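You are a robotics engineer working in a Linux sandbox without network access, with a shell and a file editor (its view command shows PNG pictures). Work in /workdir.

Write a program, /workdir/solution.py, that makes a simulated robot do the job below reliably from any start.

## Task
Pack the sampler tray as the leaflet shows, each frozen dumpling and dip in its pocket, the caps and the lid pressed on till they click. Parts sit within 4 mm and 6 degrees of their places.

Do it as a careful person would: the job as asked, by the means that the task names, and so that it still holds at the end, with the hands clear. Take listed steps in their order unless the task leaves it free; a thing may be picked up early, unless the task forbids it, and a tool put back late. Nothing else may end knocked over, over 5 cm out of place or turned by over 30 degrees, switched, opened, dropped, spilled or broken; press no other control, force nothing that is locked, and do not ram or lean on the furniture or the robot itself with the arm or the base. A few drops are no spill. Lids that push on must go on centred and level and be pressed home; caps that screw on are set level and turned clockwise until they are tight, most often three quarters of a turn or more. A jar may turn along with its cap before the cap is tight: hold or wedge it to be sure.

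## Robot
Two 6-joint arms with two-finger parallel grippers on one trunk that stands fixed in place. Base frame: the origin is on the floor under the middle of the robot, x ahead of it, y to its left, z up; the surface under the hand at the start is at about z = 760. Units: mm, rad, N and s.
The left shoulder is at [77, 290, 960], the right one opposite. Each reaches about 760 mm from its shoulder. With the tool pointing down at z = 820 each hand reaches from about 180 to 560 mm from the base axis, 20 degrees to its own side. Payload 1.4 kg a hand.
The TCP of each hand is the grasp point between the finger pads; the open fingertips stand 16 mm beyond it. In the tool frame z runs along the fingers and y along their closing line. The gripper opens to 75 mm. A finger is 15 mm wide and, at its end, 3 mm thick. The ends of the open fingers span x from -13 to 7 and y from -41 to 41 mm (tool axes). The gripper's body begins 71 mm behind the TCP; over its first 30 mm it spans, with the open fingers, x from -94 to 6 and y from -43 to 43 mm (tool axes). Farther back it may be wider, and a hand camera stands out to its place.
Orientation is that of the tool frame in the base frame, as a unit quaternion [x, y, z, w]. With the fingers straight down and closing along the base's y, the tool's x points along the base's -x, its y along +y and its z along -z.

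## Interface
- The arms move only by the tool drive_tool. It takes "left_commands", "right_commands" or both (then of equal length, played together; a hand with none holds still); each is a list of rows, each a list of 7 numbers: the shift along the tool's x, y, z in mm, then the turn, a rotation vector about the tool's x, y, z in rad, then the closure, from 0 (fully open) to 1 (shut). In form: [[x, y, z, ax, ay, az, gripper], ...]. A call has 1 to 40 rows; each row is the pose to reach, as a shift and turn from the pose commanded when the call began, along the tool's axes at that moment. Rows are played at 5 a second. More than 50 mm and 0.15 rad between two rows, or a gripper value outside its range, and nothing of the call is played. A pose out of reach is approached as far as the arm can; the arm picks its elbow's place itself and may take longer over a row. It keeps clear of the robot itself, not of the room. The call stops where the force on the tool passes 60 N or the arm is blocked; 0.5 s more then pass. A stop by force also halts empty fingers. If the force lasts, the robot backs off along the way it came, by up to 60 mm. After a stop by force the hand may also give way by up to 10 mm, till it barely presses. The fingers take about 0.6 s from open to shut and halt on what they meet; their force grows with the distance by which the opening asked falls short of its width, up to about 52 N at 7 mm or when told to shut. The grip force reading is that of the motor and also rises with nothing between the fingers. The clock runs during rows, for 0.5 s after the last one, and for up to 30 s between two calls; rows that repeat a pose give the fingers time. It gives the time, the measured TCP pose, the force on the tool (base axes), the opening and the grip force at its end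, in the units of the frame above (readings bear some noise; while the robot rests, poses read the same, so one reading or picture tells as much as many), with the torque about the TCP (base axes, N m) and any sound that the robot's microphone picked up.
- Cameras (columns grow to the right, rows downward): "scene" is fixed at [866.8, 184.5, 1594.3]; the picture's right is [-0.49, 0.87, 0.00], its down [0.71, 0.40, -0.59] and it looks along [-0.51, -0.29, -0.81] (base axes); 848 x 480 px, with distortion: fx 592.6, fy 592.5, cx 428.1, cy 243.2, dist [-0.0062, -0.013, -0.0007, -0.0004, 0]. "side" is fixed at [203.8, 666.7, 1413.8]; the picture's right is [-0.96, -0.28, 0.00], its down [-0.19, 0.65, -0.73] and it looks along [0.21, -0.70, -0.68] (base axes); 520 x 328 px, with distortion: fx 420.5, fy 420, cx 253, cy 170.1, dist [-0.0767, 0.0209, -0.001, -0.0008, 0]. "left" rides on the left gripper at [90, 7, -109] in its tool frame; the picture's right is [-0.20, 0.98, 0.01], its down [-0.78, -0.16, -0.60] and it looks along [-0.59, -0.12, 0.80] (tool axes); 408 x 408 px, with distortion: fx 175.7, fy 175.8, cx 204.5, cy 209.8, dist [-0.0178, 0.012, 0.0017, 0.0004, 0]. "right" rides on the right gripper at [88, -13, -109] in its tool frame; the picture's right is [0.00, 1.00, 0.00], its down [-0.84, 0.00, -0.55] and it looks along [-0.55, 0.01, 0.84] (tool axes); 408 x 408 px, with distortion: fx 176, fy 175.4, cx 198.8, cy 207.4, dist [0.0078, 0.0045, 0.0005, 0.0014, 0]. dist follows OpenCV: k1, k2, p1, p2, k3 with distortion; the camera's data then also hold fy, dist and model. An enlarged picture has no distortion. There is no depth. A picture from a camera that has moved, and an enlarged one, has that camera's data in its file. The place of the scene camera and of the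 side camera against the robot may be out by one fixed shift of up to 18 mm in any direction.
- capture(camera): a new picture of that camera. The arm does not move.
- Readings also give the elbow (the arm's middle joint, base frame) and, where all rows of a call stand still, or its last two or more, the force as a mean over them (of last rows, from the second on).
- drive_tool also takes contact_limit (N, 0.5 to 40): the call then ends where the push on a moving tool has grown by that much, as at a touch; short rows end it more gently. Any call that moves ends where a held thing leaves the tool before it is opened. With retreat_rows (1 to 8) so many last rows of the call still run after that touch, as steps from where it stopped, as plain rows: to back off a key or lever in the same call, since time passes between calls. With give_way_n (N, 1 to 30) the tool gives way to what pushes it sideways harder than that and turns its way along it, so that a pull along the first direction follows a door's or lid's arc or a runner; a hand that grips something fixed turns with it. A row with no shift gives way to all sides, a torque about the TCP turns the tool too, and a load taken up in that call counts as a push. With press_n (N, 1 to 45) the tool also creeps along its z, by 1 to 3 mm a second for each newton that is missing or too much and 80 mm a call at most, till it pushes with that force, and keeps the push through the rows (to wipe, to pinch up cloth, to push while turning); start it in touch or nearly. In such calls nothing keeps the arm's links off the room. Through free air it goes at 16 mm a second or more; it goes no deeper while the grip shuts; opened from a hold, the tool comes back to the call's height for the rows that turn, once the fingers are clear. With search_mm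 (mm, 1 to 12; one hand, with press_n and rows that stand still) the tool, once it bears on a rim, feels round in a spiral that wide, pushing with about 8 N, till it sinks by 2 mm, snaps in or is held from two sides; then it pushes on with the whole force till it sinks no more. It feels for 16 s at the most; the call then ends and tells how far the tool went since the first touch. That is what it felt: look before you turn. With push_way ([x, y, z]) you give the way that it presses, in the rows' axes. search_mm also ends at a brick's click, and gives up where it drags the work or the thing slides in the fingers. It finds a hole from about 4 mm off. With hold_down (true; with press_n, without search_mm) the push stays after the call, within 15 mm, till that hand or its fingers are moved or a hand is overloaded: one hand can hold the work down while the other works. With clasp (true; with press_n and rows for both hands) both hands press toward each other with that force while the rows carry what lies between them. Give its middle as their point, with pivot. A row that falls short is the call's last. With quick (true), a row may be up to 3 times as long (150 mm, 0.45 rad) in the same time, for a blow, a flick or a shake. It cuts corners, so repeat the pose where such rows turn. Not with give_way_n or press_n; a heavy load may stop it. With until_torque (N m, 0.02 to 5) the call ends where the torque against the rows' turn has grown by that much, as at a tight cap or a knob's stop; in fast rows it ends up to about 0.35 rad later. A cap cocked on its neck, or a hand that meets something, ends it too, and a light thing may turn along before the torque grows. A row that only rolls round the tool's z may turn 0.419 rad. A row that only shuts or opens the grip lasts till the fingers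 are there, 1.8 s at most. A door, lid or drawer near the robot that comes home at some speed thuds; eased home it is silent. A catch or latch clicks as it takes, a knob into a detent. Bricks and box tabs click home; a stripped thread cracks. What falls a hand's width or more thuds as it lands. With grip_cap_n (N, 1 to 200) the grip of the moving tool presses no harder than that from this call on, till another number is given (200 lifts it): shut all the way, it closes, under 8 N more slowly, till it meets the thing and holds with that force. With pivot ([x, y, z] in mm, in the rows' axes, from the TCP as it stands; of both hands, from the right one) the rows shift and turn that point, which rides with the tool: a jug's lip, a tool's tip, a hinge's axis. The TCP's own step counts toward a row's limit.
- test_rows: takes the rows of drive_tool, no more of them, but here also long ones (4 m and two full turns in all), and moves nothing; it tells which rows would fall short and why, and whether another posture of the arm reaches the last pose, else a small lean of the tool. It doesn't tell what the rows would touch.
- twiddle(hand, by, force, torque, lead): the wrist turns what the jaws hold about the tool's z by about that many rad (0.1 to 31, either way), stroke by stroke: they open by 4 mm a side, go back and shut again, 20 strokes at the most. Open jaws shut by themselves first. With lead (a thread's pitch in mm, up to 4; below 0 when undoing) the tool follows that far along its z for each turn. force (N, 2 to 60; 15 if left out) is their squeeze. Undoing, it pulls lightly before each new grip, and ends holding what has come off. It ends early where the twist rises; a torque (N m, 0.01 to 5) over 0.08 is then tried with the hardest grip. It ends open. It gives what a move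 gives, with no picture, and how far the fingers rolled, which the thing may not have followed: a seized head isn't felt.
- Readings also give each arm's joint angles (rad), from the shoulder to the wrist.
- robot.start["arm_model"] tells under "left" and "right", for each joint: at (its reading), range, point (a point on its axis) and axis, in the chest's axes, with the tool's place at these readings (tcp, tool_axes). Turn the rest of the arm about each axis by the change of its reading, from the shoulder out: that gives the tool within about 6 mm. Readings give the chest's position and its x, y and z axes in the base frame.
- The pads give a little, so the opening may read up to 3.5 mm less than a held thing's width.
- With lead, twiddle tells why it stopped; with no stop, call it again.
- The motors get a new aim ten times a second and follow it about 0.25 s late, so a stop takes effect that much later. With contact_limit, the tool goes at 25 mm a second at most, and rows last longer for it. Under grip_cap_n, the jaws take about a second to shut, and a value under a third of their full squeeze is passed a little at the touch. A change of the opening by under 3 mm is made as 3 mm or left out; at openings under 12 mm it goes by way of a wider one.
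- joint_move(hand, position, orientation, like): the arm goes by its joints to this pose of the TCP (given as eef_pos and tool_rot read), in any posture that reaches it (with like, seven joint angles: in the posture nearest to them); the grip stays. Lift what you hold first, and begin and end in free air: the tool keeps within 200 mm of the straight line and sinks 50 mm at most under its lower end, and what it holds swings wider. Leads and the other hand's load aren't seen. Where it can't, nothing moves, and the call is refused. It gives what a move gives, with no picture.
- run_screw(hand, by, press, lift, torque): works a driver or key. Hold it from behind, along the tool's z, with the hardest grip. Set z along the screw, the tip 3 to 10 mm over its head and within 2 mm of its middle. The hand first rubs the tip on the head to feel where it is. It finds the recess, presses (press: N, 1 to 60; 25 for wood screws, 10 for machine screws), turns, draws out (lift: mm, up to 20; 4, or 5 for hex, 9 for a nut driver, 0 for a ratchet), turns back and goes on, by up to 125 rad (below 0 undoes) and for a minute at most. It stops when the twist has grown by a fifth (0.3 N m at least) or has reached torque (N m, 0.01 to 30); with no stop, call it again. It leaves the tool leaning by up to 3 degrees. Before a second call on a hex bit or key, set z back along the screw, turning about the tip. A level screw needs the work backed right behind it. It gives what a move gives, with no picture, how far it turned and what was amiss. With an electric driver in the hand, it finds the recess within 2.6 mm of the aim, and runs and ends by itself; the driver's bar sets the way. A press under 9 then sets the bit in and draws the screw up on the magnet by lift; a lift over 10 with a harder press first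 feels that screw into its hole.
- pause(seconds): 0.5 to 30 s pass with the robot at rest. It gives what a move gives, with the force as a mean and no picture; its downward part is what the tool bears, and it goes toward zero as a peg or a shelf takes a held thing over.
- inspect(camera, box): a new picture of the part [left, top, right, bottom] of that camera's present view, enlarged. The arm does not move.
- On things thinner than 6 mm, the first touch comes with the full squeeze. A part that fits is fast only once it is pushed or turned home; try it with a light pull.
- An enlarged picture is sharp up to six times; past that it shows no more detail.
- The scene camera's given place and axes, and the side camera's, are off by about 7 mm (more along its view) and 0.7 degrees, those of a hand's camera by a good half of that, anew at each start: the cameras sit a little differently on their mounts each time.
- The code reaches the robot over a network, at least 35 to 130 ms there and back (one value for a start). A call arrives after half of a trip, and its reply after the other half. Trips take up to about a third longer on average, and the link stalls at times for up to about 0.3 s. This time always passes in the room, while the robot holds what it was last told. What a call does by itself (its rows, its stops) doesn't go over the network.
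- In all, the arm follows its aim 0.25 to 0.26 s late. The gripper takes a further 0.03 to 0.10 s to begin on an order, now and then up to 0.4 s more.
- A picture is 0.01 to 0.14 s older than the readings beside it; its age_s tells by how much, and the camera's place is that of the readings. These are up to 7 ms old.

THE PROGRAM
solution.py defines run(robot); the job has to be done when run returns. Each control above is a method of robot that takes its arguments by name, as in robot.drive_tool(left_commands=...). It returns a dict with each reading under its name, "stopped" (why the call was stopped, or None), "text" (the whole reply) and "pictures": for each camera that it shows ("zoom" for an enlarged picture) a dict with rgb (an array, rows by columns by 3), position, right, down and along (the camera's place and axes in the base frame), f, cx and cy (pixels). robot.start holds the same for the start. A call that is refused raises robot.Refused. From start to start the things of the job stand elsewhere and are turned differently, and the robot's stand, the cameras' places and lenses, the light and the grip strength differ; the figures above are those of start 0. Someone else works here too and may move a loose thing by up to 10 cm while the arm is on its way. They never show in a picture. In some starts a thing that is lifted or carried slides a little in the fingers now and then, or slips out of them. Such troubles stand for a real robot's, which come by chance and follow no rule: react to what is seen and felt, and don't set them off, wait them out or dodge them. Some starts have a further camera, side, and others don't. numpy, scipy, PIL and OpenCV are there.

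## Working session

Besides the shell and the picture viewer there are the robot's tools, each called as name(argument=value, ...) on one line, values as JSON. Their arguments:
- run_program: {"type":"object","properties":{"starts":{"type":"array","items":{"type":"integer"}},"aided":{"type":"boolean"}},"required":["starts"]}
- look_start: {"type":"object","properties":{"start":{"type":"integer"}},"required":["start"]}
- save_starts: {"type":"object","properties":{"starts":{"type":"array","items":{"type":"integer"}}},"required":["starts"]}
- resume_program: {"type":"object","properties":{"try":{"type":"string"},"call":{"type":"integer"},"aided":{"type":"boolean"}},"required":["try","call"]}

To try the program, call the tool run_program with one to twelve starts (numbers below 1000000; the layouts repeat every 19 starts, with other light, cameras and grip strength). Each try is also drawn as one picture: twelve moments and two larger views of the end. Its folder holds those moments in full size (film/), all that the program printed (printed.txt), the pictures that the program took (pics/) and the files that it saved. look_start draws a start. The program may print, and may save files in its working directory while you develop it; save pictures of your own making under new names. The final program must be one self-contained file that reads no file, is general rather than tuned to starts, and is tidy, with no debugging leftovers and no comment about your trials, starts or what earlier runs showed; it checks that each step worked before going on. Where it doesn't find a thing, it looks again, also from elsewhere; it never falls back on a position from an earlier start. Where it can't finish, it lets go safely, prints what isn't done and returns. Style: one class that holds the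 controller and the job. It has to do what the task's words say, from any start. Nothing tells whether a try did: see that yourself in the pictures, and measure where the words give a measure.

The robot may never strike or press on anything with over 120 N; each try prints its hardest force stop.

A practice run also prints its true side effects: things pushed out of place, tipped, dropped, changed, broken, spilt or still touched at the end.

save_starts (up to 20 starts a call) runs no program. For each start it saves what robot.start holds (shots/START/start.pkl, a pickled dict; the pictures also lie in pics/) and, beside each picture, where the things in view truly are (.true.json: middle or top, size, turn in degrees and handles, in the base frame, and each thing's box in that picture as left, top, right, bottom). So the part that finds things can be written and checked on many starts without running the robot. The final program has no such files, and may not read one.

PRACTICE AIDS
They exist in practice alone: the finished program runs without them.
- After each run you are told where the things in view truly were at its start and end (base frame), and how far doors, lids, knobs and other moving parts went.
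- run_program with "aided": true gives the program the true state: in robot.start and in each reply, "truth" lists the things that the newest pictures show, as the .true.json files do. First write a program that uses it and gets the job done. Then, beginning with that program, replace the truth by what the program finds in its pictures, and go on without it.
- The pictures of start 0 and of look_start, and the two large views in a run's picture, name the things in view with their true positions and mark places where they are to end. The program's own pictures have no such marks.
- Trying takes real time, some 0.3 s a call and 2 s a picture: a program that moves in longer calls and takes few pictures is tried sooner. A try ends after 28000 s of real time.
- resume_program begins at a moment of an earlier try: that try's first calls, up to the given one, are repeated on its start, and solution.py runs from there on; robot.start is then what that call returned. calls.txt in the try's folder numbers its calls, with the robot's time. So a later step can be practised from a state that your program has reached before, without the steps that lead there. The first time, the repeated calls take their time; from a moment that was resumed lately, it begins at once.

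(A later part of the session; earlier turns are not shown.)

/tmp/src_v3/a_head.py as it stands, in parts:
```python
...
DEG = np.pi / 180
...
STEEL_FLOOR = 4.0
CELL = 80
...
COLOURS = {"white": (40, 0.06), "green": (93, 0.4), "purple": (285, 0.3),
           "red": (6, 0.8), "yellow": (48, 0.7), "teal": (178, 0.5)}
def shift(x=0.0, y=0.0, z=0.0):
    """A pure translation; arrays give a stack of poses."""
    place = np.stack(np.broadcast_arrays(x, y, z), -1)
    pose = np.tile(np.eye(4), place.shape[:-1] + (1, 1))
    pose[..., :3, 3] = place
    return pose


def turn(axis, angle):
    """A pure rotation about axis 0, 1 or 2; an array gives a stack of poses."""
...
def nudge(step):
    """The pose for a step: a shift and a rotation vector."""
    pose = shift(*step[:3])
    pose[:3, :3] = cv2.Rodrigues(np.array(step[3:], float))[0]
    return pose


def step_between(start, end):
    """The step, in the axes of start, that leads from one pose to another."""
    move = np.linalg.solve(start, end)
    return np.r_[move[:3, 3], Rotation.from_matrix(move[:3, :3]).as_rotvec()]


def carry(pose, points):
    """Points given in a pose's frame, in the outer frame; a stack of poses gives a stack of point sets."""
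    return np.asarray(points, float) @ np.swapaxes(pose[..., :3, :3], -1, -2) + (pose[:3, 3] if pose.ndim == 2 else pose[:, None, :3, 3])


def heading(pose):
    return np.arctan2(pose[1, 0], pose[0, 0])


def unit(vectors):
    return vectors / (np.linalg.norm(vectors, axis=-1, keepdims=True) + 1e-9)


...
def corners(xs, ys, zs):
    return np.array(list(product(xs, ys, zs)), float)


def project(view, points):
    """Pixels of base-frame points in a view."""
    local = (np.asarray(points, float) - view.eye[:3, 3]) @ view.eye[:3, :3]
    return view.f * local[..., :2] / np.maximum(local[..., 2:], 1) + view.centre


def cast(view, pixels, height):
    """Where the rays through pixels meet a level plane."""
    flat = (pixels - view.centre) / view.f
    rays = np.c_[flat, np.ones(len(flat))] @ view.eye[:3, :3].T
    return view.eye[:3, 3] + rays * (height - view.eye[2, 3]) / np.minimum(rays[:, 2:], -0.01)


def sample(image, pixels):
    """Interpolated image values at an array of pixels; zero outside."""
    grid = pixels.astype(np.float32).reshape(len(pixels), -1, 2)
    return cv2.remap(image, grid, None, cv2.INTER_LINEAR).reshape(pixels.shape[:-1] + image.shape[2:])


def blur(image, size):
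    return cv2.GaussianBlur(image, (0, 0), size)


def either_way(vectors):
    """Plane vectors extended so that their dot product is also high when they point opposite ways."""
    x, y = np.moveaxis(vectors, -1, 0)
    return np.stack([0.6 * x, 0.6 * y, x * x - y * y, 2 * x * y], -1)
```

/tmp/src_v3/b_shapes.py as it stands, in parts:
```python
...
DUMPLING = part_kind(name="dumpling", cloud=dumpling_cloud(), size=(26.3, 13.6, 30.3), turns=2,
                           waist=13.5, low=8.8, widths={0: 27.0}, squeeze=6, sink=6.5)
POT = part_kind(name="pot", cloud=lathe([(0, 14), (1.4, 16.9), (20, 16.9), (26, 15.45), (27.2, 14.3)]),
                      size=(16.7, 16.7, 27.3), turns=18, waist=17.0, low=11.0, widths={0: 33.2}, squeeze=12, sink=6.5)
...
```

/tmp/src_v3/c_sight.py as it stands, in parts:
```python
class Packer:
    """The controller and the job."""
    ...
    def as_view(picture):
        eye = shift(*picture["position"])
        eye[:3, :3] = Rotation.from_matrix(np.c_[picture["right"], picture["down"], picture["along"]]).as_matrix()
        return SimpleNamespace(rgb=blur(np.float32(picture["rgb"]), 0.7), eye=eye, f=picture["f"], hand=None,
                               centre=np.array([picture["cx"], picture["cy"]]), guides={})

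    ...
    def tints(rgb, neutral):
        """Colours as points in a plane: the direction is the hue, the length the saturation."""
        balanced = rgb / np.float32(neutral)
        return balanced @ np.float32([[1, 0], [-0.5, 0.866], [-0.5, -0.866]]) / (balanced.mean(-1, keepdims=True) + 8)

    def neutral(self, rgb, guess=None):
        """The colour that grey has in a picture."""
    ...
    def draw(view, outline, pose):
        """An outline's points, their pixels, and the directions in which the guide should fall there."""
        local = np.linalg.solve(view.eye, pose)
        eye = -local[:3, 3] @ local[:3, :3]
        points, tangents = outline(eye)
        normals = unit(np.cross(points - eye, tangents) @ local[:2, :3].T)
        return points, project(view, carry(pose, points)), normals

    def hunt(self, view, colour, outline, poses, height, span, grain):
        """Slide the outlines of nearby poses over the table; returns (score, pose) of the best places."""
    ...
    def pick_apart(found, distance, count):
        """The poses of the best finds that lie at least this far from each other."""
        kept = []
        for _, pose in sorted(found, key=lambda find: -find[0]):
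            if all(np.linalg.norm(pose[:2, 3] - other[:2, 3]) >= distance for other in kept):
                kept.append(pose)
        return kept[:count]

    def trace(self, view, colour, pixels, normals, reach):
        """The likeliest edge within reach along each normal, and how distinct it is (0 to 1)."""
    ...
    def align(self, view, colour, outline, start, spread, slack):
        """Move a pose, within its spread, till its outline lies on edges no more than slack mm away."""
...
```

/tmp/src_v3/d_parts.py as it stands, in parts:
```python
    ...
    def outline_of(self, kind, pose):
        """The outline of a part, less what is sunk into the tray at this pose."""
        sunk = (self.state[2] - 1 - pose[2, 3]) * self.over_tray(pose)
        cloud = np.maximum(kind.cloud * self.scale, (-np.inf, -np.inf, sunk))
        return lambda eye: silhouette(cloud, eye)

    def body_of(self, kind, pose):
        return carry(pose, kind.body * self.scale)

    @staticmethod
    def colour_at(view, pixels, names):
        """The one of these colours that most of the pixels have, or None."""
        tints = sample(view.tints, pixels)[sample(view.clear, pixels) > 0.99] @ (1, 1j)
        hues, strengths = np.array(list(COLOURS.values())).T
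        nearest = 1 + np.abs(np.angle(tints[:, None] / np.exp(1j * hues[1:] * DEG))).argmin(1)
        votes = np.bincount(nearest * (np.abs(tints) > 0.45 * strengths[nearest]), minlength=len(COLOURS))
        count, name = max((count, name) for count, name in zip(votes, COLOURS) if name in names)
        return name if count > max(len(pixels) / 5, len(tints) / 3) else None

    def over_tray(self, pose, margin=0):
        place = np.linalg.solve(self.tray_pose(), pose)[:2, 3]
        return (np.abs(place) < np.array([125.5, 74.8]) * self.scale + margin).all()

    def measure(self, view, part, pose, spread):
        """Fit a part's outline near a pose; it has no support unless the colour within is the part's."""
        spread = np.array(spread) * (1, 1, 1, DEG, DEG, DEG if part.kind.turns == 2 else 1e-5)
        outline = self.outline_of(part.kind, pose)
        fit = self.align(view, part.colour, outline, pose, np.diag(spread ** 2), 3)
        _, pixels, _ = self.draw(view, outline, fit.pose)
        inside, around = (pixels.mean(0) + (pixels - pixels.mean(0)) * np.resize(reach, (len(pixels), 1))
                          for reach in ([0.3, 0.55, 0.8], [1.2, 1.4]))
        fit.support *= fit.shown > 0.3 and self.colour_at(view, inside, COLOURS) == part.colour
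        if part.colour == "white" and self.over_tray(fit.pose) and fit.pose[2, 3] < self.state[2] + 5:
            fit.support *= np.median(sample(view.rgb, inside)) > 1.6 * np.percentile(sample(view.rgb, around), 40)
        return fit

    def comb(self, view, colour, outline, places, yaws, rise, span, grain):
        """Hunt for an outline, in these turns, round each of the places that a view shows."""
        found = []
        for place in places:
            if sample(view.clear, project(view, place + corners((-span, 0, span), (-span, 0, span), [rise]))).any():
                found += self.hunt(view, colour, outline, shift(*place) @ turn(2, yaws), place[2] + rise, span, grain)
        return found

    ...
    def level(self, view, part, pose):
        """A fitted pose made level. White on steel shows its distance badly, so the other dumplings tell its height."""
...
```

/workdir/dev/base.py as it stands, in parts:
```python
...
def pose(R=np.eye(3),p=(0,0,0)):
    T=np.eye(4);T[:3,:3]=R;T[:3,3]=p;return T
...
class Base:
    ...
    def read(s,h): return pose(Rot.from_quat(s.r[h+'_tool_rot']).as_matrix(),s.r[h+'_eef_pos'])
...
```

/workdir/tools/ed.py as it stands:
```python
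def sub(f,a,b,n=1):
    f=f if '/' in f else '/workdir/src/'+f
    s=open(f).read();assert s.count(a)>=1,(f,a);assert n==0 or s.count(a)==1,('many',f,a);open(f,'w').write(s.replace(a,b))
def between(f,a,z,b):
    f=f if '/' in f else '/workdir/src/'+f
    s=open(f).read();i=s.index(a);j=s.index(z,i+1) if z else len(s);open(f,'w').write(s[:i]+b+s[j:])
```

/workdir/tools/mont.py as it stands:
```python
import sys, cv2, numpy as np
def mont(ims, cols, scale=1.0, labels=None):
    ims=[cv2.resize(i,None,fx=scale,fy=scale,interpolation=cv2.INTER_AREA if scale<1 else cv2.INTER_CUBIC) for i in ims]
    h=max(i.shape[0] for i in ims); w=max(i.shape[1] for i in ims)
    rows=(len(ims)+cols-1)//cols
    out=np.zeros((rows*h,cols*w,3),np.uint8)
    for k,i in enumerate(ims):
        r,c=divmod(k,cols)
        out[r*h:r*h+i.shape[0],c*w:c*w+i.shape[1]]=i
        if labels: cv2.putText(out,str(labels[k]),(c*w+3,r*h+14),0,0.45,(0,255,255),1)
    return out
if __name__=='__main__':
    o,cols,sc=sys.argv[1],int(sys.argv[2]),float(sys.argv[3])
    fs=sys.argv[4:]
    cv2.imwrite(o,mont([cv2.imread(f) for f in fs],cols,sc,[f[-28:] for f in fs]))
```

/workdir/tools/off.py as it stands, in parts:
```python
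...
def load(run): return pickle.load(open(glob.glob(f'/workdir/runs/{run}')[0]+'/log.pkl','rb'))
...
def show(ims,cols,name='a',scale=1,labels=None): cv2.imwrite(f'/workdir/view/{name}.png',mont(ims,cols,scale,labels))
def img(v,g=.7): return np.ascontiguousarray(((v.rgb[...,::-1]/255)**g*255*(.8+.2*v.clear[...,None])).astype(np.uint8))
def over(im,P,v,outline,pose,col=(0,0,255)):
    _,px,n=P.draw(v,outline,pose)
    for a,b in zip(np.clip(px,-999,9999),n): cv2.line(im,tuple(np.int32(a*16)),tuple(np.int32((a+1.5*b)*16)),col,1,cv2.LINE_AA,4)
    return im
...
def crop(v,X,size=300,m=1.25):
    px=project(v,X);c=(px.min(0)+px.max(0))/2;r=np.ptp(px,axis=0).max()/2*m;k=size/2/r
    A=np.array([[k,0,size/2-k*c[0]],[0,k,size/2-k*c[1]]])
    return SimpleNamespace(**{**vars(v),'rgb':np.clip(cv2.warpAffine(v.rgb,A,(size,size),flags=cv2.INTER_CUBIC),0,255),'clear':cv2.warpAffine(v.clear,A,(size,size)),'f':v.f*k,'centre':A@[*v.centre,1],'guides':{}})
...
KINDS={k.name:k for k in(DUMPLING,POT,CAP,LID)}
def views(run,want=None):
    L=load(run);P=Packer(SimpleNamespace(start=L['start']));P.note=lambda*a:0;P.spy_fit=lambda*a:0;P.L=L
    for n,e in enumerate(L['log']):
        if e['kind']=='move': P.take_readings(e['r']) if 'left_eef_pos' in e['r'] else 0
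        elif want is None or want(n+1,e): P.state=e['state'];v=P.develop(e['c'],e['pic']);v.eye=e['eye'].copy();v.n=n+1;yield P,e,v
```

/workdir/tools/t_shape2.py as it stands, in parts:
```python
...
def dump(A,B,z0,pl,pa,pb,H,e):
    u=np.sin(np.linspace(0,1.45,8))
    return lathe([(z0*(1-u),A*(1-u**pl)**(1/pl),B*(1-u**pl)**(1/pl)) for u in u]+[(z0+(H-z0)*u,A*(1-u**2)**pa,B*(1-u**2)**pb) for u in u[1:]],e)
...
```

```bash
cd /workdir/tools && python - <<'E'
from ed import *
f='/workdir/src/d_parts.py'
between(f,'    def refind(','    def level(','''    def probe(self, view, part, poses, span):
        """Hunt for a part's outline across the line of sight."""
        middle = carry(poses[0], (0, 0, part.kind.waist))
        ray = unit(view.eye[:3, 3] - middle)
        upright = nudge(np.r_[0, 0, 0, unit(np.cross(ray, (0, 0, 1))) * np.arccos(ray[2])])
        tipped = SimpleNamespace(**{**vars(view), "eye": upright @ view.eye})
        found = self.hunt(tipped, part.colour, self.outline_of(part.kind, poses[0]), upright @ poses,
                          carry(upright, middle)[2], span, 1.2)
        return [(score, np.linalg.solve(upright, pose)) for score, pose in found]

    def refind(self, view, part, pose, spread=(8, 8, 3, 0.3, 0.3, 15)):
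        """The best fit for a part that may lie a little off the given pose."""
        yaws = np.array([0, -0.5, 0.5, -1, 1] if part.kind.turns == 2 else [0]) * spread[5] * DEG
        ray, fits = (view.eye - pose)[:3, 3], []
        for start in [pose] + self.pick_apart(self.probe(view, part, pose @ turn(2, yaws), 13), 2, 2):
            along = np.linalg.lstsq(ray[:, None] / np.c_[list(spread[:3])], (pose - start)[:3, 3] / spread[:3], rcond=None)[0]
            fit = self.measure(view, part, shift(*along * ray) @ start, spread)
            fit.score = max([score for score, _ in self.probe(view, part, fit.pose[None], 0)], default=0) / max(fit.shown, 0.6)
            fits.append(fit)
        return max(fits, key=lambda fit: fit.support + fit.score)

''')
E
cat ed.py; cat > t_conf.py <<'E'
from off import *
def cases(who,step=1,kind=None):
    C=[c for c in pickle.load(open('/tmp/parts016.pkl','rb')) if c['fit']['who']==who and kind in(None,c['fit']['kind'])]
    P=Packer.__new__(Packer);P.random=np.random.default_rng(0);P.things=[];P.slots=[]
    for c in C[::step]:
        P.state=c['state'];v=P.as_view(c['pic']);v.eye=c['eye'];v.clear=np.float32(np.unpackbits(c['clear'])[:v.rgb[...,0].size].reshape(v.rgb.shape[:2]));v.tints=P.tints(v.rgb,c['neutral'])
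        yield P,c,v,SimpleNamespace(kind=KINDS[c['fit']['kind']],colour=c['fit']['colour'])
if __name__=='__main__':
    R={};rng=np.random.default_rng(0)
    for P,c,v,part in cases(sys.argv[1],int(sys.argv[2])):
        if c['true'] is None or np.linalg.norm((c['true']-c['fit']['start'])[:3,3])>20: continue
        f=P.refind(v,part,c['fit']['start']);a=rng.uniform(0,6.28);g=P.refind(v,part,shift(32*np.cos(a),32*np.sin(a))@c['fit']['start'])
        real=min(np.linalg.norm((g.pose-t)[:2,3]) for t in c['all']+[f.pose])<10
        R.setdefault(part.colour[0]+part.kind.name,[]).append([f.support,f.score,g.support*(not real),g.score*(not real)*(g.support>0),c['n'],int(c['run'][9:])])
    for k,r in R.items():
        r=np.array(r);print(k,len(r),'sup',np.percentile(r[:,0],[0,5,50]),'sc',np.percentile(r[:,1],[0,5,50]),'| false sup',np.percentile(r[:,2],[50,95,100]),'sc',np.percentile(r[:,3],[50,95,100]),r[np.argsort(r[:,1])[:3],4:].astype(int).tolist())
E
time (python t_conf.py confirm 1 & python t_conf.py check_slot 2 > /tmp/o2; python t_conf.py locate 2 >> /tmp/o2; wait; cat /tmp/o2)
```

```text
def sub(f,a,b,n=1):
    f=f if '/' in f else '/workdir/src/'+f
    s=open(f).read();assert s.count(a)>=1,(f,a);assert n==0 or s.count(a)==1,('many',f,a);open(f,'w').write(s.replace(a,b))
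def between(f,a,z,b):
    f=f if '/' in f else '/workdir/src/'+f
    s=open(f).read();i=s.index(a);j=s.index(z,i+1) if z else len(s);open(f,'w').write(s[:i]+b+s[j:])
wdumpling 143 sup [0.59 0.69 0.88] sc [0.26 0.38 0.89] | false sup [0.32 0.64 0.72] sc [0.18 0.48 0.74] [[345, 31], [250, 19], [140, 20]]
gdumpling 119 sup [0.62 0.72 0.97] sc [0.59 0.7  0.83] | false sup [0.   0.64 0.68] sc [0.   0.46 0.61] [[557, 31], [397, 24], [1055, 31]]
pdumpling 102 sup [0.73 0.83 0.95] sc [0.57 0.71 0.83] | false sup [0.   0.65 0.76] sc [0.   0.4  0.56] [[401, 53], [1152, 31], [781, 31]]
ypot 24 sup [0.75 0.87 0.97] sc [0.47 0.58 0.74] | false sup [0.41 0.68 0.78] sc [0.1  0.52 0.59] [[404, 55], [400, 55], [397, 55]]
rpot 24 sup [0.72 0.87 0.95] sc [0.52 0.56 0.78] | false sup [0.36 0.67 0.74] sc [0.1  0.5  0.55] [[430, 55], [427, 55], [534, 53]]
wcap 49 sup [0.83 0.85 0.97] sc [0.44 0.46 0.92] | false sup [0.37 0.7  0.78] sc [0.13 0.41 0.53] [[539, 20], [498, 20], [652, 24]]
tlid 32 sup [0.7  0.82 0.95] sc [0.67 0.69 0.83] | false sup [0.57 0.82 0.82] sc [0.23 0.54 0.58] [[1026, 24], [1022, 24], [914, 24]]
wdumpling 53 sup [0.78 0.9  1.  ] sc [0.98 1.08 1.16] | false sup [0.15 0.64 0.71] sc [0.14 0.39 0.46] [[628, 53], [735, 53], [167, 20]]
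gdumpling 51 sup [0.   0.78 0.9 ] sc [0.24 0.76 0.82] | false sup [0.   0.62 0.67] sc [0.   0.25 0.45] [[737, 53], [418, 24], [326, 33]]
pdumpling 48 sup [0.68 0.74 0.88] sc [0.67 0.72 0.78] | false sup [0.16 0.58 0.63] sc [0.05 0.31 0.46] [[741, 53], [736, 20], [634, 53]]
ypot 5 sup [0.87 0.88 0.93] sc [0.82 0.83 0.84] | false sup [0.3  0.59 0.62] sc [0.1  0.44 0.46] [[927, 31], [616, 56], [615, 24]]
wcap 8 sup [0.92 0.92 0.97] sc [0.89 0.89 0.97] | false sup [0.43 0.74 0.76] sc [0.13 0.46 0.6 ] [[561, 20], [567, 19], [569, 53]]
rpot 3 sup [0.9  0.9  0.93] sc [0.84 0.84 0.85] | false sup [0.55 0.64 0.65] sc [0.07 0.09 0.09] [[444, 55], [488, 20], [532, 33]]
tlid 4 sup [0.89 0.89 0.95] sc [0.81 0.81 0.85] | false sup [0.   0.68 0.8 ] sc [0.   0.38 0.45] [[1253, 31], [551, 55], [721, 53]]
ypot 9 sup [0.92 0.92 0.98] sc [0.53 0.58 0.75] | false sup [0.   0.59 0.64] sc [0.   0.28 0.39] [[60, 55], [74, 19], [113, 20]]
rpot 9 sup [0.87 0.88 0.97] sc [0.65 0.66 0.77] | false sup [0.   0.51 0.7 ] sc [0.   0.06 0.07] [[72, 53], [78, 19], [72, 55]]
wcap 19 sup [0.88 0.9  0.97] sc [0.52 0.59 1.03] | false sup [0.33 0.71 0.85] sc [0.14 0.25 0.31] [[178, 56], [70, 26], [82, 19]]
gdumpling 28 sup [0.72 0.91 1.  ] sc [0.76 0.78 0.81] | false sup [0.   0.42 0.57] sc [0.   0.26 0.27] [[167, 24], [95, 26], [99, 26]]
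wdumpling 33 sup [0.47 0.75 0.9 ] sc [0.57 0.58 0.83] | false sup [0.31 0.49 0.53] sc [0.22 0.35 0.42] [[123, 56], [109, 24], [337, 56]]
pdumpling 27 sup [0.78 0.95 1.  ] sc [0.76 0.77 0.82] | false sup [0.   0.47 0.53] sc [0.   0.25 0.26] [[108, 33], [105, 20], [112, 33]]
tlid 10 sup [0.85 0.88 0.98] sc [0.81 0.82 0.84] | false sup [0.16 0.7  0.78] sc [0.03 0.46 0.47] [[78, 26], [72, 56], [142, 55]]
real	0m36.632s
user	0m58.208s
sys	0m1.527s
```

```bash
cd /workdir/tools && cat > t_conf2.py <<'E'
from t_conf import *
R=[];F=[];rng=np.random.default_rng(0)
for P,c,v,part in cases('confirm'):
    if c['true'] is None or np.linalg.norm((c['true']-c['fit']['start'])[:3,3])>20: continue
    f=P.refind(v,part,c['fit']['start']);a=rng.uniform(0,6.28)
    pic=lambda f:cv2.resize(over(img(v,.9),P,v,P.outline_of(part.kind,f.pose),f.pose),(300,300),interpolation=cv2.INTER_AREA)
    lab=lambda f:'%s %d %.2f %.2f'%(c['run'][9:],c['n'],f.support,f.score)
    if f.support+f.score<1.45: R.append((f.support+f.score,pic(f),lab(f)))
    if sys.argv[1:]:
        g=P.refind(v,part,shift(32*np.cos(a),32*np.sin(a))@c['fit']['start'])
        if min(np.linalg.norm((g.pose-t)[:2,3]) for t in c['all']+[f.pose])>10 and g.support+g.score>1: F.append((-g.support-g.score,pic(g),'F '+lab(g)))
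print(len(R),len(F));A=sorted(R,key=lambda r:r[0])[:15 if F else 20]+sorted(F,key=lambda r:r[0])[:5];show([a[1] for a in A],5,'a',1,[a[2] for a in A])
E
python t_conf2.py 1
```

```text
54 37
```

View /workdir/view/a.png

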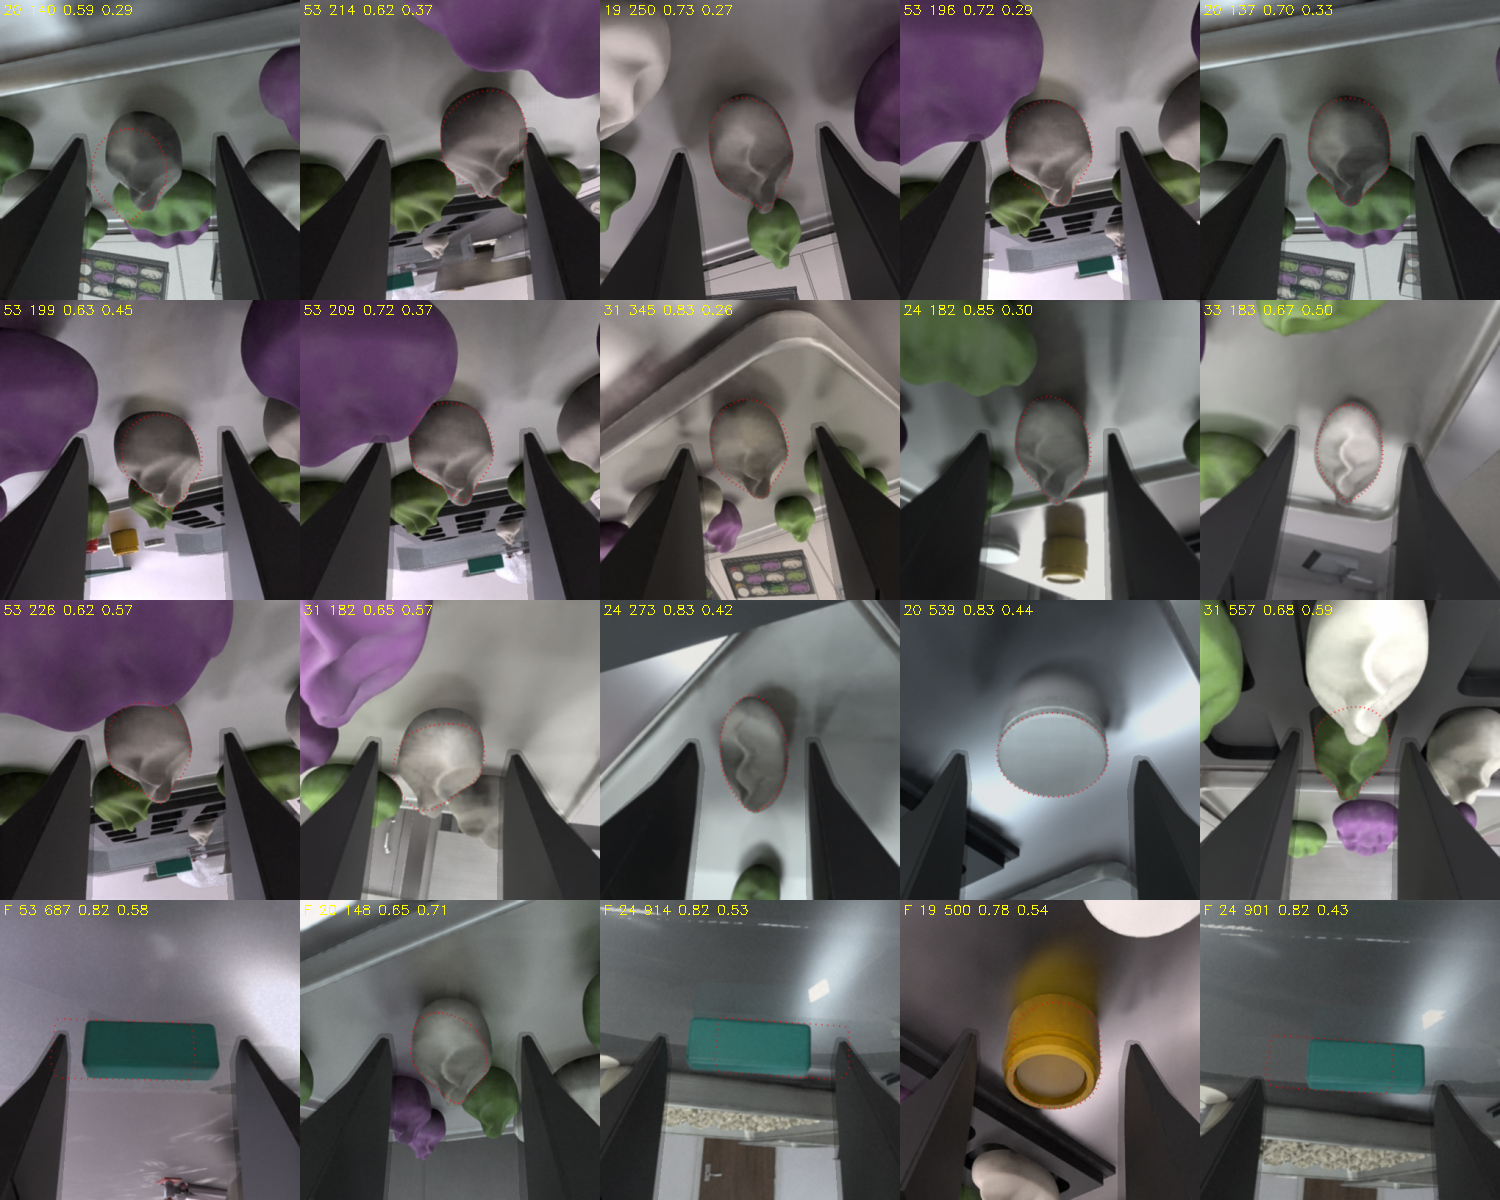

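```bash
cd /workdir/tools && cat > t_conf3.py <<'E'
from t_conf import *
def q(P,v,part,f):
    _,px,nr=P.draw(v,P.outline_of(part.kind,f.pose),f.pose);zoom=v.f/np.linalg.norm((f.pose-v.eye)[:3,3]);o=[]
    ok=sample(v.clear,px[:,None]+[[-3],[3]]*nr[:,None]).min(1)>.99
    if ok.sum()<12 or f.support==0: return [0]*5
    px,nr=px[ok],nr[ok]
    e,w=P.trace(v,part.colour,px,nr,max(7,4*zoom));o.append(np.mean((np.linalg.norm(e-px,axis=1)<max(1,.7*zoom))&(w>.3)))
    # orientation coherence of the colour gradient in a small band
    L=np.log(v.rgb+8);s=max(1,.3*zoom);L=blur(L,s);gy,gx=np.gradient(L,axis=(0,1));T=blur(np.dstack([(gx*gx-gy*gy).sum(2),(2*gx*gy).sum(2),(gx*gx+gy*gy).sum(2)]),s)
    t=sample(T,px);al=t[:,0]*(nr[:,0]**2-nr[:,1]**2)+t[:,1]*2*nr[:,0]*nr[:,1];o.append(np.mean(al/(t[:,2]+(.004/s)**2)))
    off=np.minimum(*[sample(T,px+k*max(5,2.5*zoom)*nr)[:,2] for k in(1,-1)]);o.append(np.mean(np.maximum(al,0)/(t[:,2]+3*off+(.004/s)**2)))
    return [f.support,f.score]+o
if __name__=='__main__':
  R={};rng=np.random.default_rng(0)
  for P,c,v,part in cases(sys.argv[1],int(sys.argv[2])):
    if c['true'] is None or np.linalg.norm((c['true']-c['fit']['start'])[:3,3])>20: continue
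    f=P.refind(v,part,c['fit']['start']);a=rng.uniform(0,6.28);g=P.refind(v,part,shift(32*np.cos(a),32*np.sin(a))@c['fit']['start'])
    real=min(np.linalg.norm((g.pose-t)[:2,3]) for t in c['all']+[f.pose])<12
    R.setdefault(part.colour[0]*(part.kind is not POT)+part.kind.name,[]).append([q(P,v,part,f),np.array(q(P,v,part,g))*(not real)])
  for k,r in R.items():
    r=np.array(r);print(k,len(r),'true2',np.percentile(r[:,0],2,axis=0),'med',np.median(r[:,0],axis=0)[2:],'| false80',np.percentile(r[:,1],80,axis=0),'98',np.percentile(r[:,1],98,axis=0))
E
python t_conf3.py confirm 1 & python t_conf3.py locate 1 > /tmp/o2; wait; cat /tmp/o2
```

```text
wdumpling 143 true2 [0.63 0.29 0.48 0.54 0.46] med [0.82 0.86 0.75] | false80 [0.51 0.3  0.39 0.34 0.31] 98 [0.65 0.54 0.5  0.62 0.49]
gdumpling 119 true2 [0.68 0.68 0.65 0.61 0.56] med [0.97 0.93 0.85] | false80 [0.42 0.18 0.28 0.24 0.21] 98 [0.65 0.52 0.51 0.46 0.45]
pdumpling 102 true2 [0.77 0.66 0.62 0.77 0.68] med [0.97 0.93 0.85] | false80 [0.45 0.2  0.35 0.25 0.23] 98 [0.68 0.44 0.52 0.51 0.45]
pot 48 true2 [0.75 0.52 0.75 0.87 0.8 ] med [0.9  0.94 0.89] | false80 [0.58 0.33 0.4  0.2  0.19] 98 [0.74 0.55 0.54 0.51 0.51]
wcap 49 true2 [0.83 0.44 0.75 0.87 0.83] med [0.93 0.96 0.93] | false80 [0.54 0.26 0.38 0.34 0.24] 98 [0.72 0.43 0.57 0.54 0.38]
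tlid 32 true2 [0.76 0.68 0.79 0.7  0.66] med [0.93 0.96 0.93] | false80 [0.67 0.42 0.59 0.42 0.5 ] 98 [0.77 0.49 0.76 0.61 0.57]
pot 36 true2 [0.81 0.52 0.71 0.89 0.79] med [0.93 0.95 0.92] | false80 [0.38 0.11 0.28 0.   0.07] 98 [0.71 0.31 0.52 0.18 0.16]
wcap 38 true2 [0.88 0.52 0.7  0.92 0.9 ] med [0.95 0.98 0.97] | false80 [0.64 0.18 0.41 0.3  0.24] 98 [0.81 0.31 0.52 0.37 0.29]
gdumpling 57 true2 [0.9  0.75 0.84 0.9  0.81] med [1.   0.96 0.9 ] | false80 [0.25 0.1  0.16 0.07 0.11] 98 [0.42 0.25 0.26 0.46 0.34]
wdumpling 63 true2 [0.5  0.57 0.42 0.56 0.45] med [0.85 0.88 0.77] | false80 [0.36 0.31 0.27 0.33 0.29] 98 [0.49 0.39 0.43 0.5  0.42]
pdumpling 54 true2 [0.89 0.77 0.9  0.84 0.76] med [1.   0.96 0.9 ] | false80 [0.27 0.13 0.2  0.07 0.14] 98 [0.47 0.34 0.41 0.58 0.42]
tlid 20 true2 [0.79 0.81 0.81 0.88 0.8 ] med [0.99 0.94 0.9 ] | false80 [0.6  0.4  0.54 0.34 0.42] 98 [0.73 0.5  0.69 0.49 0.53]
```

```bash
cd /workdir/tools && python - <<'E'
from ed import *
f='d_parts.py'
between(f,'    def measure(','    def comb(','''    @staticmethod
    def crispness(view, pixels, normals, zoom):
        """How well (0 to 1) a sharp edge, of whatever colours, runs along the part of an outline that shows."""
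        width = max(1, 0.3 * zoom)
        down, across = np.gradient(blur(np.log(view.rgb + 8), width) * width, axis=(0, 1))
        edges = blur(np.dstack([across ** 2 - down ** 2, 2 * across * down, across ** 2 + down ** 2])
                     @ np.repeat(np.eye(3, dtype=np.float32), 3, 0), width)
        lines = pixels[:, None] + max(5, 2.5 * zoom) * np.array([[0], [-1], [1]]) * normals[:, None]
        on, inside, outside = np.moveaxis(sample(edges, lines), 1, 0)
        aligned = np.maximum((on[:, :2] * either_way(normals)[:, 2:]).sum(1), 0)
        shares = aligned / (on[:, 2] + 3 * np.minimum(inside, outside)[:, 2] + 0.004 ** 2)
        return np.average(shares, weights=(sample(view.clear, pixels) > 0.99) + 1e-6)

    def measure(self, view, part, pose, spread):
        """Fit a part's outline near a pose; it has no support unless the colour within is the part's."""
        spread = np.array(spread) * (1, 1, 1, DEG, DEG, DEG if part.kind.turns == 2 else 1e-5)
        outline = self.outline_of(part.kind, pose)
        fit = self.align(view, part.colour, outline, pose, np.diag(spread ** 2), 3)
        _, pixels, normals = self.draw(view, outline, fit.pose)
        inside, around = (pixels.mean(0) + (pixels - pixels.mean(0)) * np.resize(reach, (len(pixels), 1))
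                          for reach in ([0.3, 0.55, 0.8], [1.2, 1.4]))
        coloured = fit.shown > 0.3 and self.colour_at(view, inside, COLOURS) == part.colour
        if part.colour == "white" and self.over_tray(fit.pose) and fit.pose[2, 3] < self.state[2] + 5:
            coloured &= np.median(sample(view.rgb, inside)) > 1.6 * np.percentile(sample(view.rgb, around), 40)
        fit.support = self.crispness(view, pixels, normals, view.f / np.linalg.norm((view.eye - pose)[:3, 3])) if coloured else 0
        return fit

''')
sub(f,'''            fit = self.measure(view, part, shift(*along * ray) @ start, spread)
            fit.score = max([score for score, _ in self.probe(view, part, fit.pose[None], 0)], default=0) / max(fit.shown, 0.6)
            fits.append(fit)
        return max(fits, key=lambda fit: fit.support + fit.score)
''','''            fits.append(self.measure(view, part, shift(*along * ray) @ start, spread))
        return max(fits, key=lambda fit: fit.support + 0.04 * (fit is fits[0]))
''')
E
cat > t_conf4.py <<'E'
from t_conf import *
def go(first,later):
    R={};prev=None
    for P,c,v,part in cases('confirm'):
        st=c['fit']['start'];chained=prev is not None and prev[0]==c['run'] and c['n']-prev[1]<11 and np.linalg.norm((st-prev[2])[:2,3])<9
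        if c['true'] is None or np.linalg.norm((c['true']-(prev[3] if chained else st))[:3,3])>20: prev=None;continue
        f=P.refind(v,part,prev[3] if chained else st,later if chained else first);p=shift(*f.pose[:3,3])@turn(2,heading(f.pose))
        el=np.arcsin(unit((v.eye-p)[:3,3])[2])/DEG
        if chained: R.setdefault(('w' if part.colour=='white' else '')+part.kind.name+('/low' if el<32 else ''),[]).append(np.r_[(p-c['true'])[:3,3]@p[:3,:3],((heading(p)-heading(c['true']))/DEG+90)%180-90 if part.kind.turns==2 else 0,step_between(prev[3],p)[:3],f.support])
        prev=c['run'],c['n'],c['fit']['pose'],p
    o=[str((first,later))]
    for k,r in sorted(R.items()):
        r=np.array(r)
        if len(r)>8: o.append('  %s %d err %s jump %s max %s sup %s'%(k,len(r),np.sqrt((r[:,:4]**2).mean(0)).round(1),np.sqrt((r[:,4:7]**2).mean(0)).round(1),np.abs(r[:,3:7]).max(0).round(1),np.percentile(r[:,7],[0,10])))
    print('\n'.join(o),flush=True)
for a in sys.argv[1:]: go(*eval(a))
E
python t_conf4.py "(8,8,3,.3,.3,15),(8,8,3,.3,.3,15)" "(5,5,3,.2,.2,5),(1,1,1,.1,.1,1)" & python t_conf4.py  "(5,5,3,.2,.2,3),(.5,.5,.5,.1,.1,.4)" > /tmp/o2; wait; cat /tmp/o2
```

```text
((8, 8, 3, 0.3, 0.3, 15), (8, 8, 3, 0.3, 0.3, 15))
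  dumpling 134 err [2.3 2.3 2.6 0.6] jump [0.7 0.7 0.6] max [2.3 2.6 3.4 2.4] sup [0.59 0.74]
  dumpling/low 14 err [2.7 2.5 2.9 1.4] jump [1.1 1.4 1. ] max [3.4 2.  4.  2. ] sup [0.39 0.44]
  lid 20 err [2.7 3.8 2.8 1.1] jump [1.1 1.5 1.5] max [2.9 4.2 5.9 4.7] sup [0.69 0.71]
  pot 28 err [2.8 1.7 2.1 0. ] jump [0.7 0.4 0.7] max [0.  2.  1.1 1.4] sup [0.79 0.82]
  wcap 26 err [2.3 1.2 1.4 0. ] jump [0.6 0.4 0.7] max [0.  2.  1.  1.9] sup [0.77 0.88]
  wdumpling 81 err [3.9 2.4 4.4 1.2] jump [1.7 1.2 1.5] max [3.6 5.9 5.4 4.6] sup [0.43 0.61]
  wdumpling/low 15 err [6.2 3.6 4.8 3.5] jump [2.9 3.  1.3] max [8.7 5.2 9.7 2.6] sup [0.51 0.53]
((5, 5, 3, 0.2, 0.2, 5), (1, 1, 1, 0.1, 0.1, 1))
  dumpling 134 err [2.2 2.3 2.6 0.6] jump [0.6 0.7 0.5] max [2.2 1.8 3.5 2.1] sup [0.63 0.75]
  dumpling/low 14 err [2.5 2.5 2.9 1.1] jump [0.6 1.4 0.7] max [2.5 1.2 4.  1.2] sup [0.38 0.48]
  lid 20 err [2.7 4.1 2.9 1. ] jump [1.2 0.6 1.2] max [2.1 4.3 1.7 3.3] sup [0.68 0.7 ]
  pot 28 err [2.8 1.7 2.  0. ] jump [0.6 0.4 0.6] max [0.  1.9 1.1 1.4] sup [0.79 0.82]
  wcap 26 err [2.2 1.2 1.4 0. ] jump [0.6 0.4 0.6] max [0.  1.9 0.9 1.8] sup [0.79 0.88]
  wdumpling 81 err [3.5 2.4 4.3 1.1] jump [0.9 1.1 1. ] max [4.  3.  5.3 3.1] sup [0.46 0.6 ]
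  wdumpling/low 15 err [5.5 3.4 4.8 4.5] jump [1.8 2.9 1.3] max [12.6  4.3  9.9  3.7] sup [0.37 0.53]
((5, 5, 3, 0.2, 0.2, 3), (0.5, 0.5, 0.5, 0.1, 0.1, 0.4))
  dumpling 134 err [2.2 2.3 2.5 0.5] jump [0.5 0.7 0.5] max [1.2 1.5 3.5 1.7] sup [0.64 0.75]
  dumpling/low 14 err [2.5 2.5 2.9 0.6] jump [0.4 1.3 0.5] max [1.  0.8 3.8 1.2] sup [0.39 0.48]
  lid 20 err [2.9 4.1 2.9 1. ] jump [1.1 0.7 1.1] max [2.3 4.3 1.8 3.2] sup [0.69 0.7 ]
  pot 28 err [2.7 1.7 2.  0. ] jump [0.5 0.4 0.5] max [0.  1.5 1.  1.1] sup [0.77 0.82]
  wcap 26 err [2.1 1.2 1.4 0. ] jump [0.5 0.4 0.4] max [0.  1.6 0.9 1.2] sup [0.81 0.88]
  wdumpling 81 err [3.6 2.4 4.4 0.9] jump [0.6 1.1 0.7] max [2.1 1.7 5.3 2.3] sup [0.5  0.61]
  wdumpling/low 15 err [5.3 3.4 4.5 5.5] jump [1.2 3.  0.9] max [14.7  3.9  9.9  1.8] sup [0.32 0.46]
```

```bash
cd /workdir/tools && cat > t_cache2.py <<'E'
from off import *
out=[]
for d in sorted(glob.glob('/workdir/runs/%s_start*'%sys.argv[1])):
    run=os.path.basename(d);N=open(d+'/notes.txt').read().split('\n');a=[int(l.split()[1][1:]) for l in N if ' STEP' in l]
    if not a: continue
    b=max(int(l.split()[1][1:]) for l in N if ' tray sup' in l and int(l.split()[1][1:])<a[0])
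    for P,e,v in views(run,lambda n,e:b<n<=a[0] and not any(f['who']=='locate' for f in e['fits'])):
        T=[t for t in P.L['start']['truth'] if 'tilt' in t];tt=[t for t in T if 'black' in t['name']][0]
        tp=lambda t:shift(*(np.array(t['centre'][:2])-tt['centre'][:2]+P.state[:2]),P.table+t['foot_top_z'][0]-tt['foot_top_z'][0])@turn(2,t['yaw']*DEG)
        out.append(dict(run=run,n=v.n,pic={k:e['pic'][k] for k in('rgb','position','right','down','along','f','cx','cy')},eye=v.eye,clear=e['clear'],neutral=P.neutral(v.rgb,P.neutral(P.lenses[v.hand].rgb)),state=P.state[:5],all=[(t['name'],tp(t)) for t in T]))
pickle.dump(out,open('/tmp/wide%s.pkl'%sys.argv[1],'wb'));print(len(out))
E
python t_cache2.py 016; cat > t_gath.py <<'E'
from off import *
def wide():
    P=Packer.__new__(Packer);P.random=np.random.default_rng(0);P.things=[];P.slots=[]
    for c in pickle.load(open('/tmp/wide016.pkl','rb')):
        P.state=c['state'];v=P.as_view(c['pic']);v.eye=c['eye'];v.clear=np.float32(np.unpackbits(c['clear'])[:v.rgb[...,0].size].reshape(v.rgb.shape[:2]));v.tints=P.tints(v.rgb,c['neutral']);yield P,c,v
kind=KINDS[sys.argv[1]];part=SimpleNamespace(kind=kind,colour=sys.argv[2]);nm={'dumpling':part.colour+' dumpling','pot':part.colour+' dip','cap':'pot cap','lid':'sampler lid'}[kind.name]
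TR=[];FA=[]
for P,c,v in wide():
    mid=cast(v,np.array([v.rgb.shape[1::-1]])/2,P.table)[0];cells=mid+corners((-80,0,80),(-80,0,80),[STEEL_FLOOR*(kind is DUMPLING)])
    T=[p for n,p in c['all'] if nm in n];want=[p for p in T if np.abs(p[:2,3]-mid[:2]).max()<115 and sample(v.clear,project(v,P.body_of(kind,p))).min()>.99]
    found=P.comb(v,part.colour,P.outline_of(kind,shift()),cells,np.arange(0,180,10 if kind.turns==2 else 180)*DEG,kind.waist,.62*CELL,1.5);got=[]
    for rank,pose in enumerate(P.pick_apart(found,15,8)):
        sc=[s for s,p in found if p is pose][0];f=P.refind(v,part,pose);d=[np.linalg.norm((f.pose-p)[:2,3]) for p in T]
        cv=crop(v,P.body_of(kind,f.pose),200,1.6);im=over(img(cv,.9),P,cv,P.outline_of(kind,f.pose),f.pose);lab='%s %d %.2f %.2f'%(c['run'][9:],c['n'],sc,f.support)
        if min(d)<12:
            if any(T[np.argmin(d)] is w for w in want) and np.argmin(d) not in got: got.append(np.argmin(d));TR.append((sc,f.support,rank,im,lab))
        elif f.shown>.6: FA.append((sc,f.support,rank,im,'F'+lab))
    TR+=[(0,0,9,None,'')]*(len(want)-len(got))
t=np.array([x[:3] for x in TR]);f=np.array([x[:3] for x in FA])
print(nm,len(t),'missed',(t[:,2]==9).sum(),'score',np.percentile(t[:,0],[2,5,10,50]),'sup',np.percentile(t[:,1],[2,5,10,50]),'rank90',np.percentile(t[:,2],90),'| false',len(f),'score',np.percentile(f[:,0],[50,90,99]),'sup top',np.sort(f[:,1])[::-1][[0,1,2,4,9,19,39]])
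if sys.argv[3:]: A=sorted([x for x in TR if x[2]<9],key=lambda x:x[1])[:16]+sorted(FA,key=lambda x:-x[1])[:16];show([a[3] for a in A],8,sys.argv[3],1,[a[4] for a in A])
E
time (python t_gath.py dumpling white a & python t_gath.py cap white b; wait)
```

```text
282
pot cap 46 missed 0 score [0.38 0.41 0.48 1.09] sup [0.77 0.78 0.79 0.96] rank90 1.5 | false 2178 score [0.32 0.47 0.67] sup top [0.89 0.86 0.83 0.78 0.62 0.56 0.52]
white dumpling 63 missed 0 score [0.68 0.7  0.75 0.98] sup [0.28 0.36 0.43 0.72] rank90 2.0 | false 2153 score [0.42 0.56 0.67] sup top [0.71 0.7  0.68 0.65 0.62 0.61 0.57]
real	2m29.248s
user	4m9.400s
sys	0m7.826s
```

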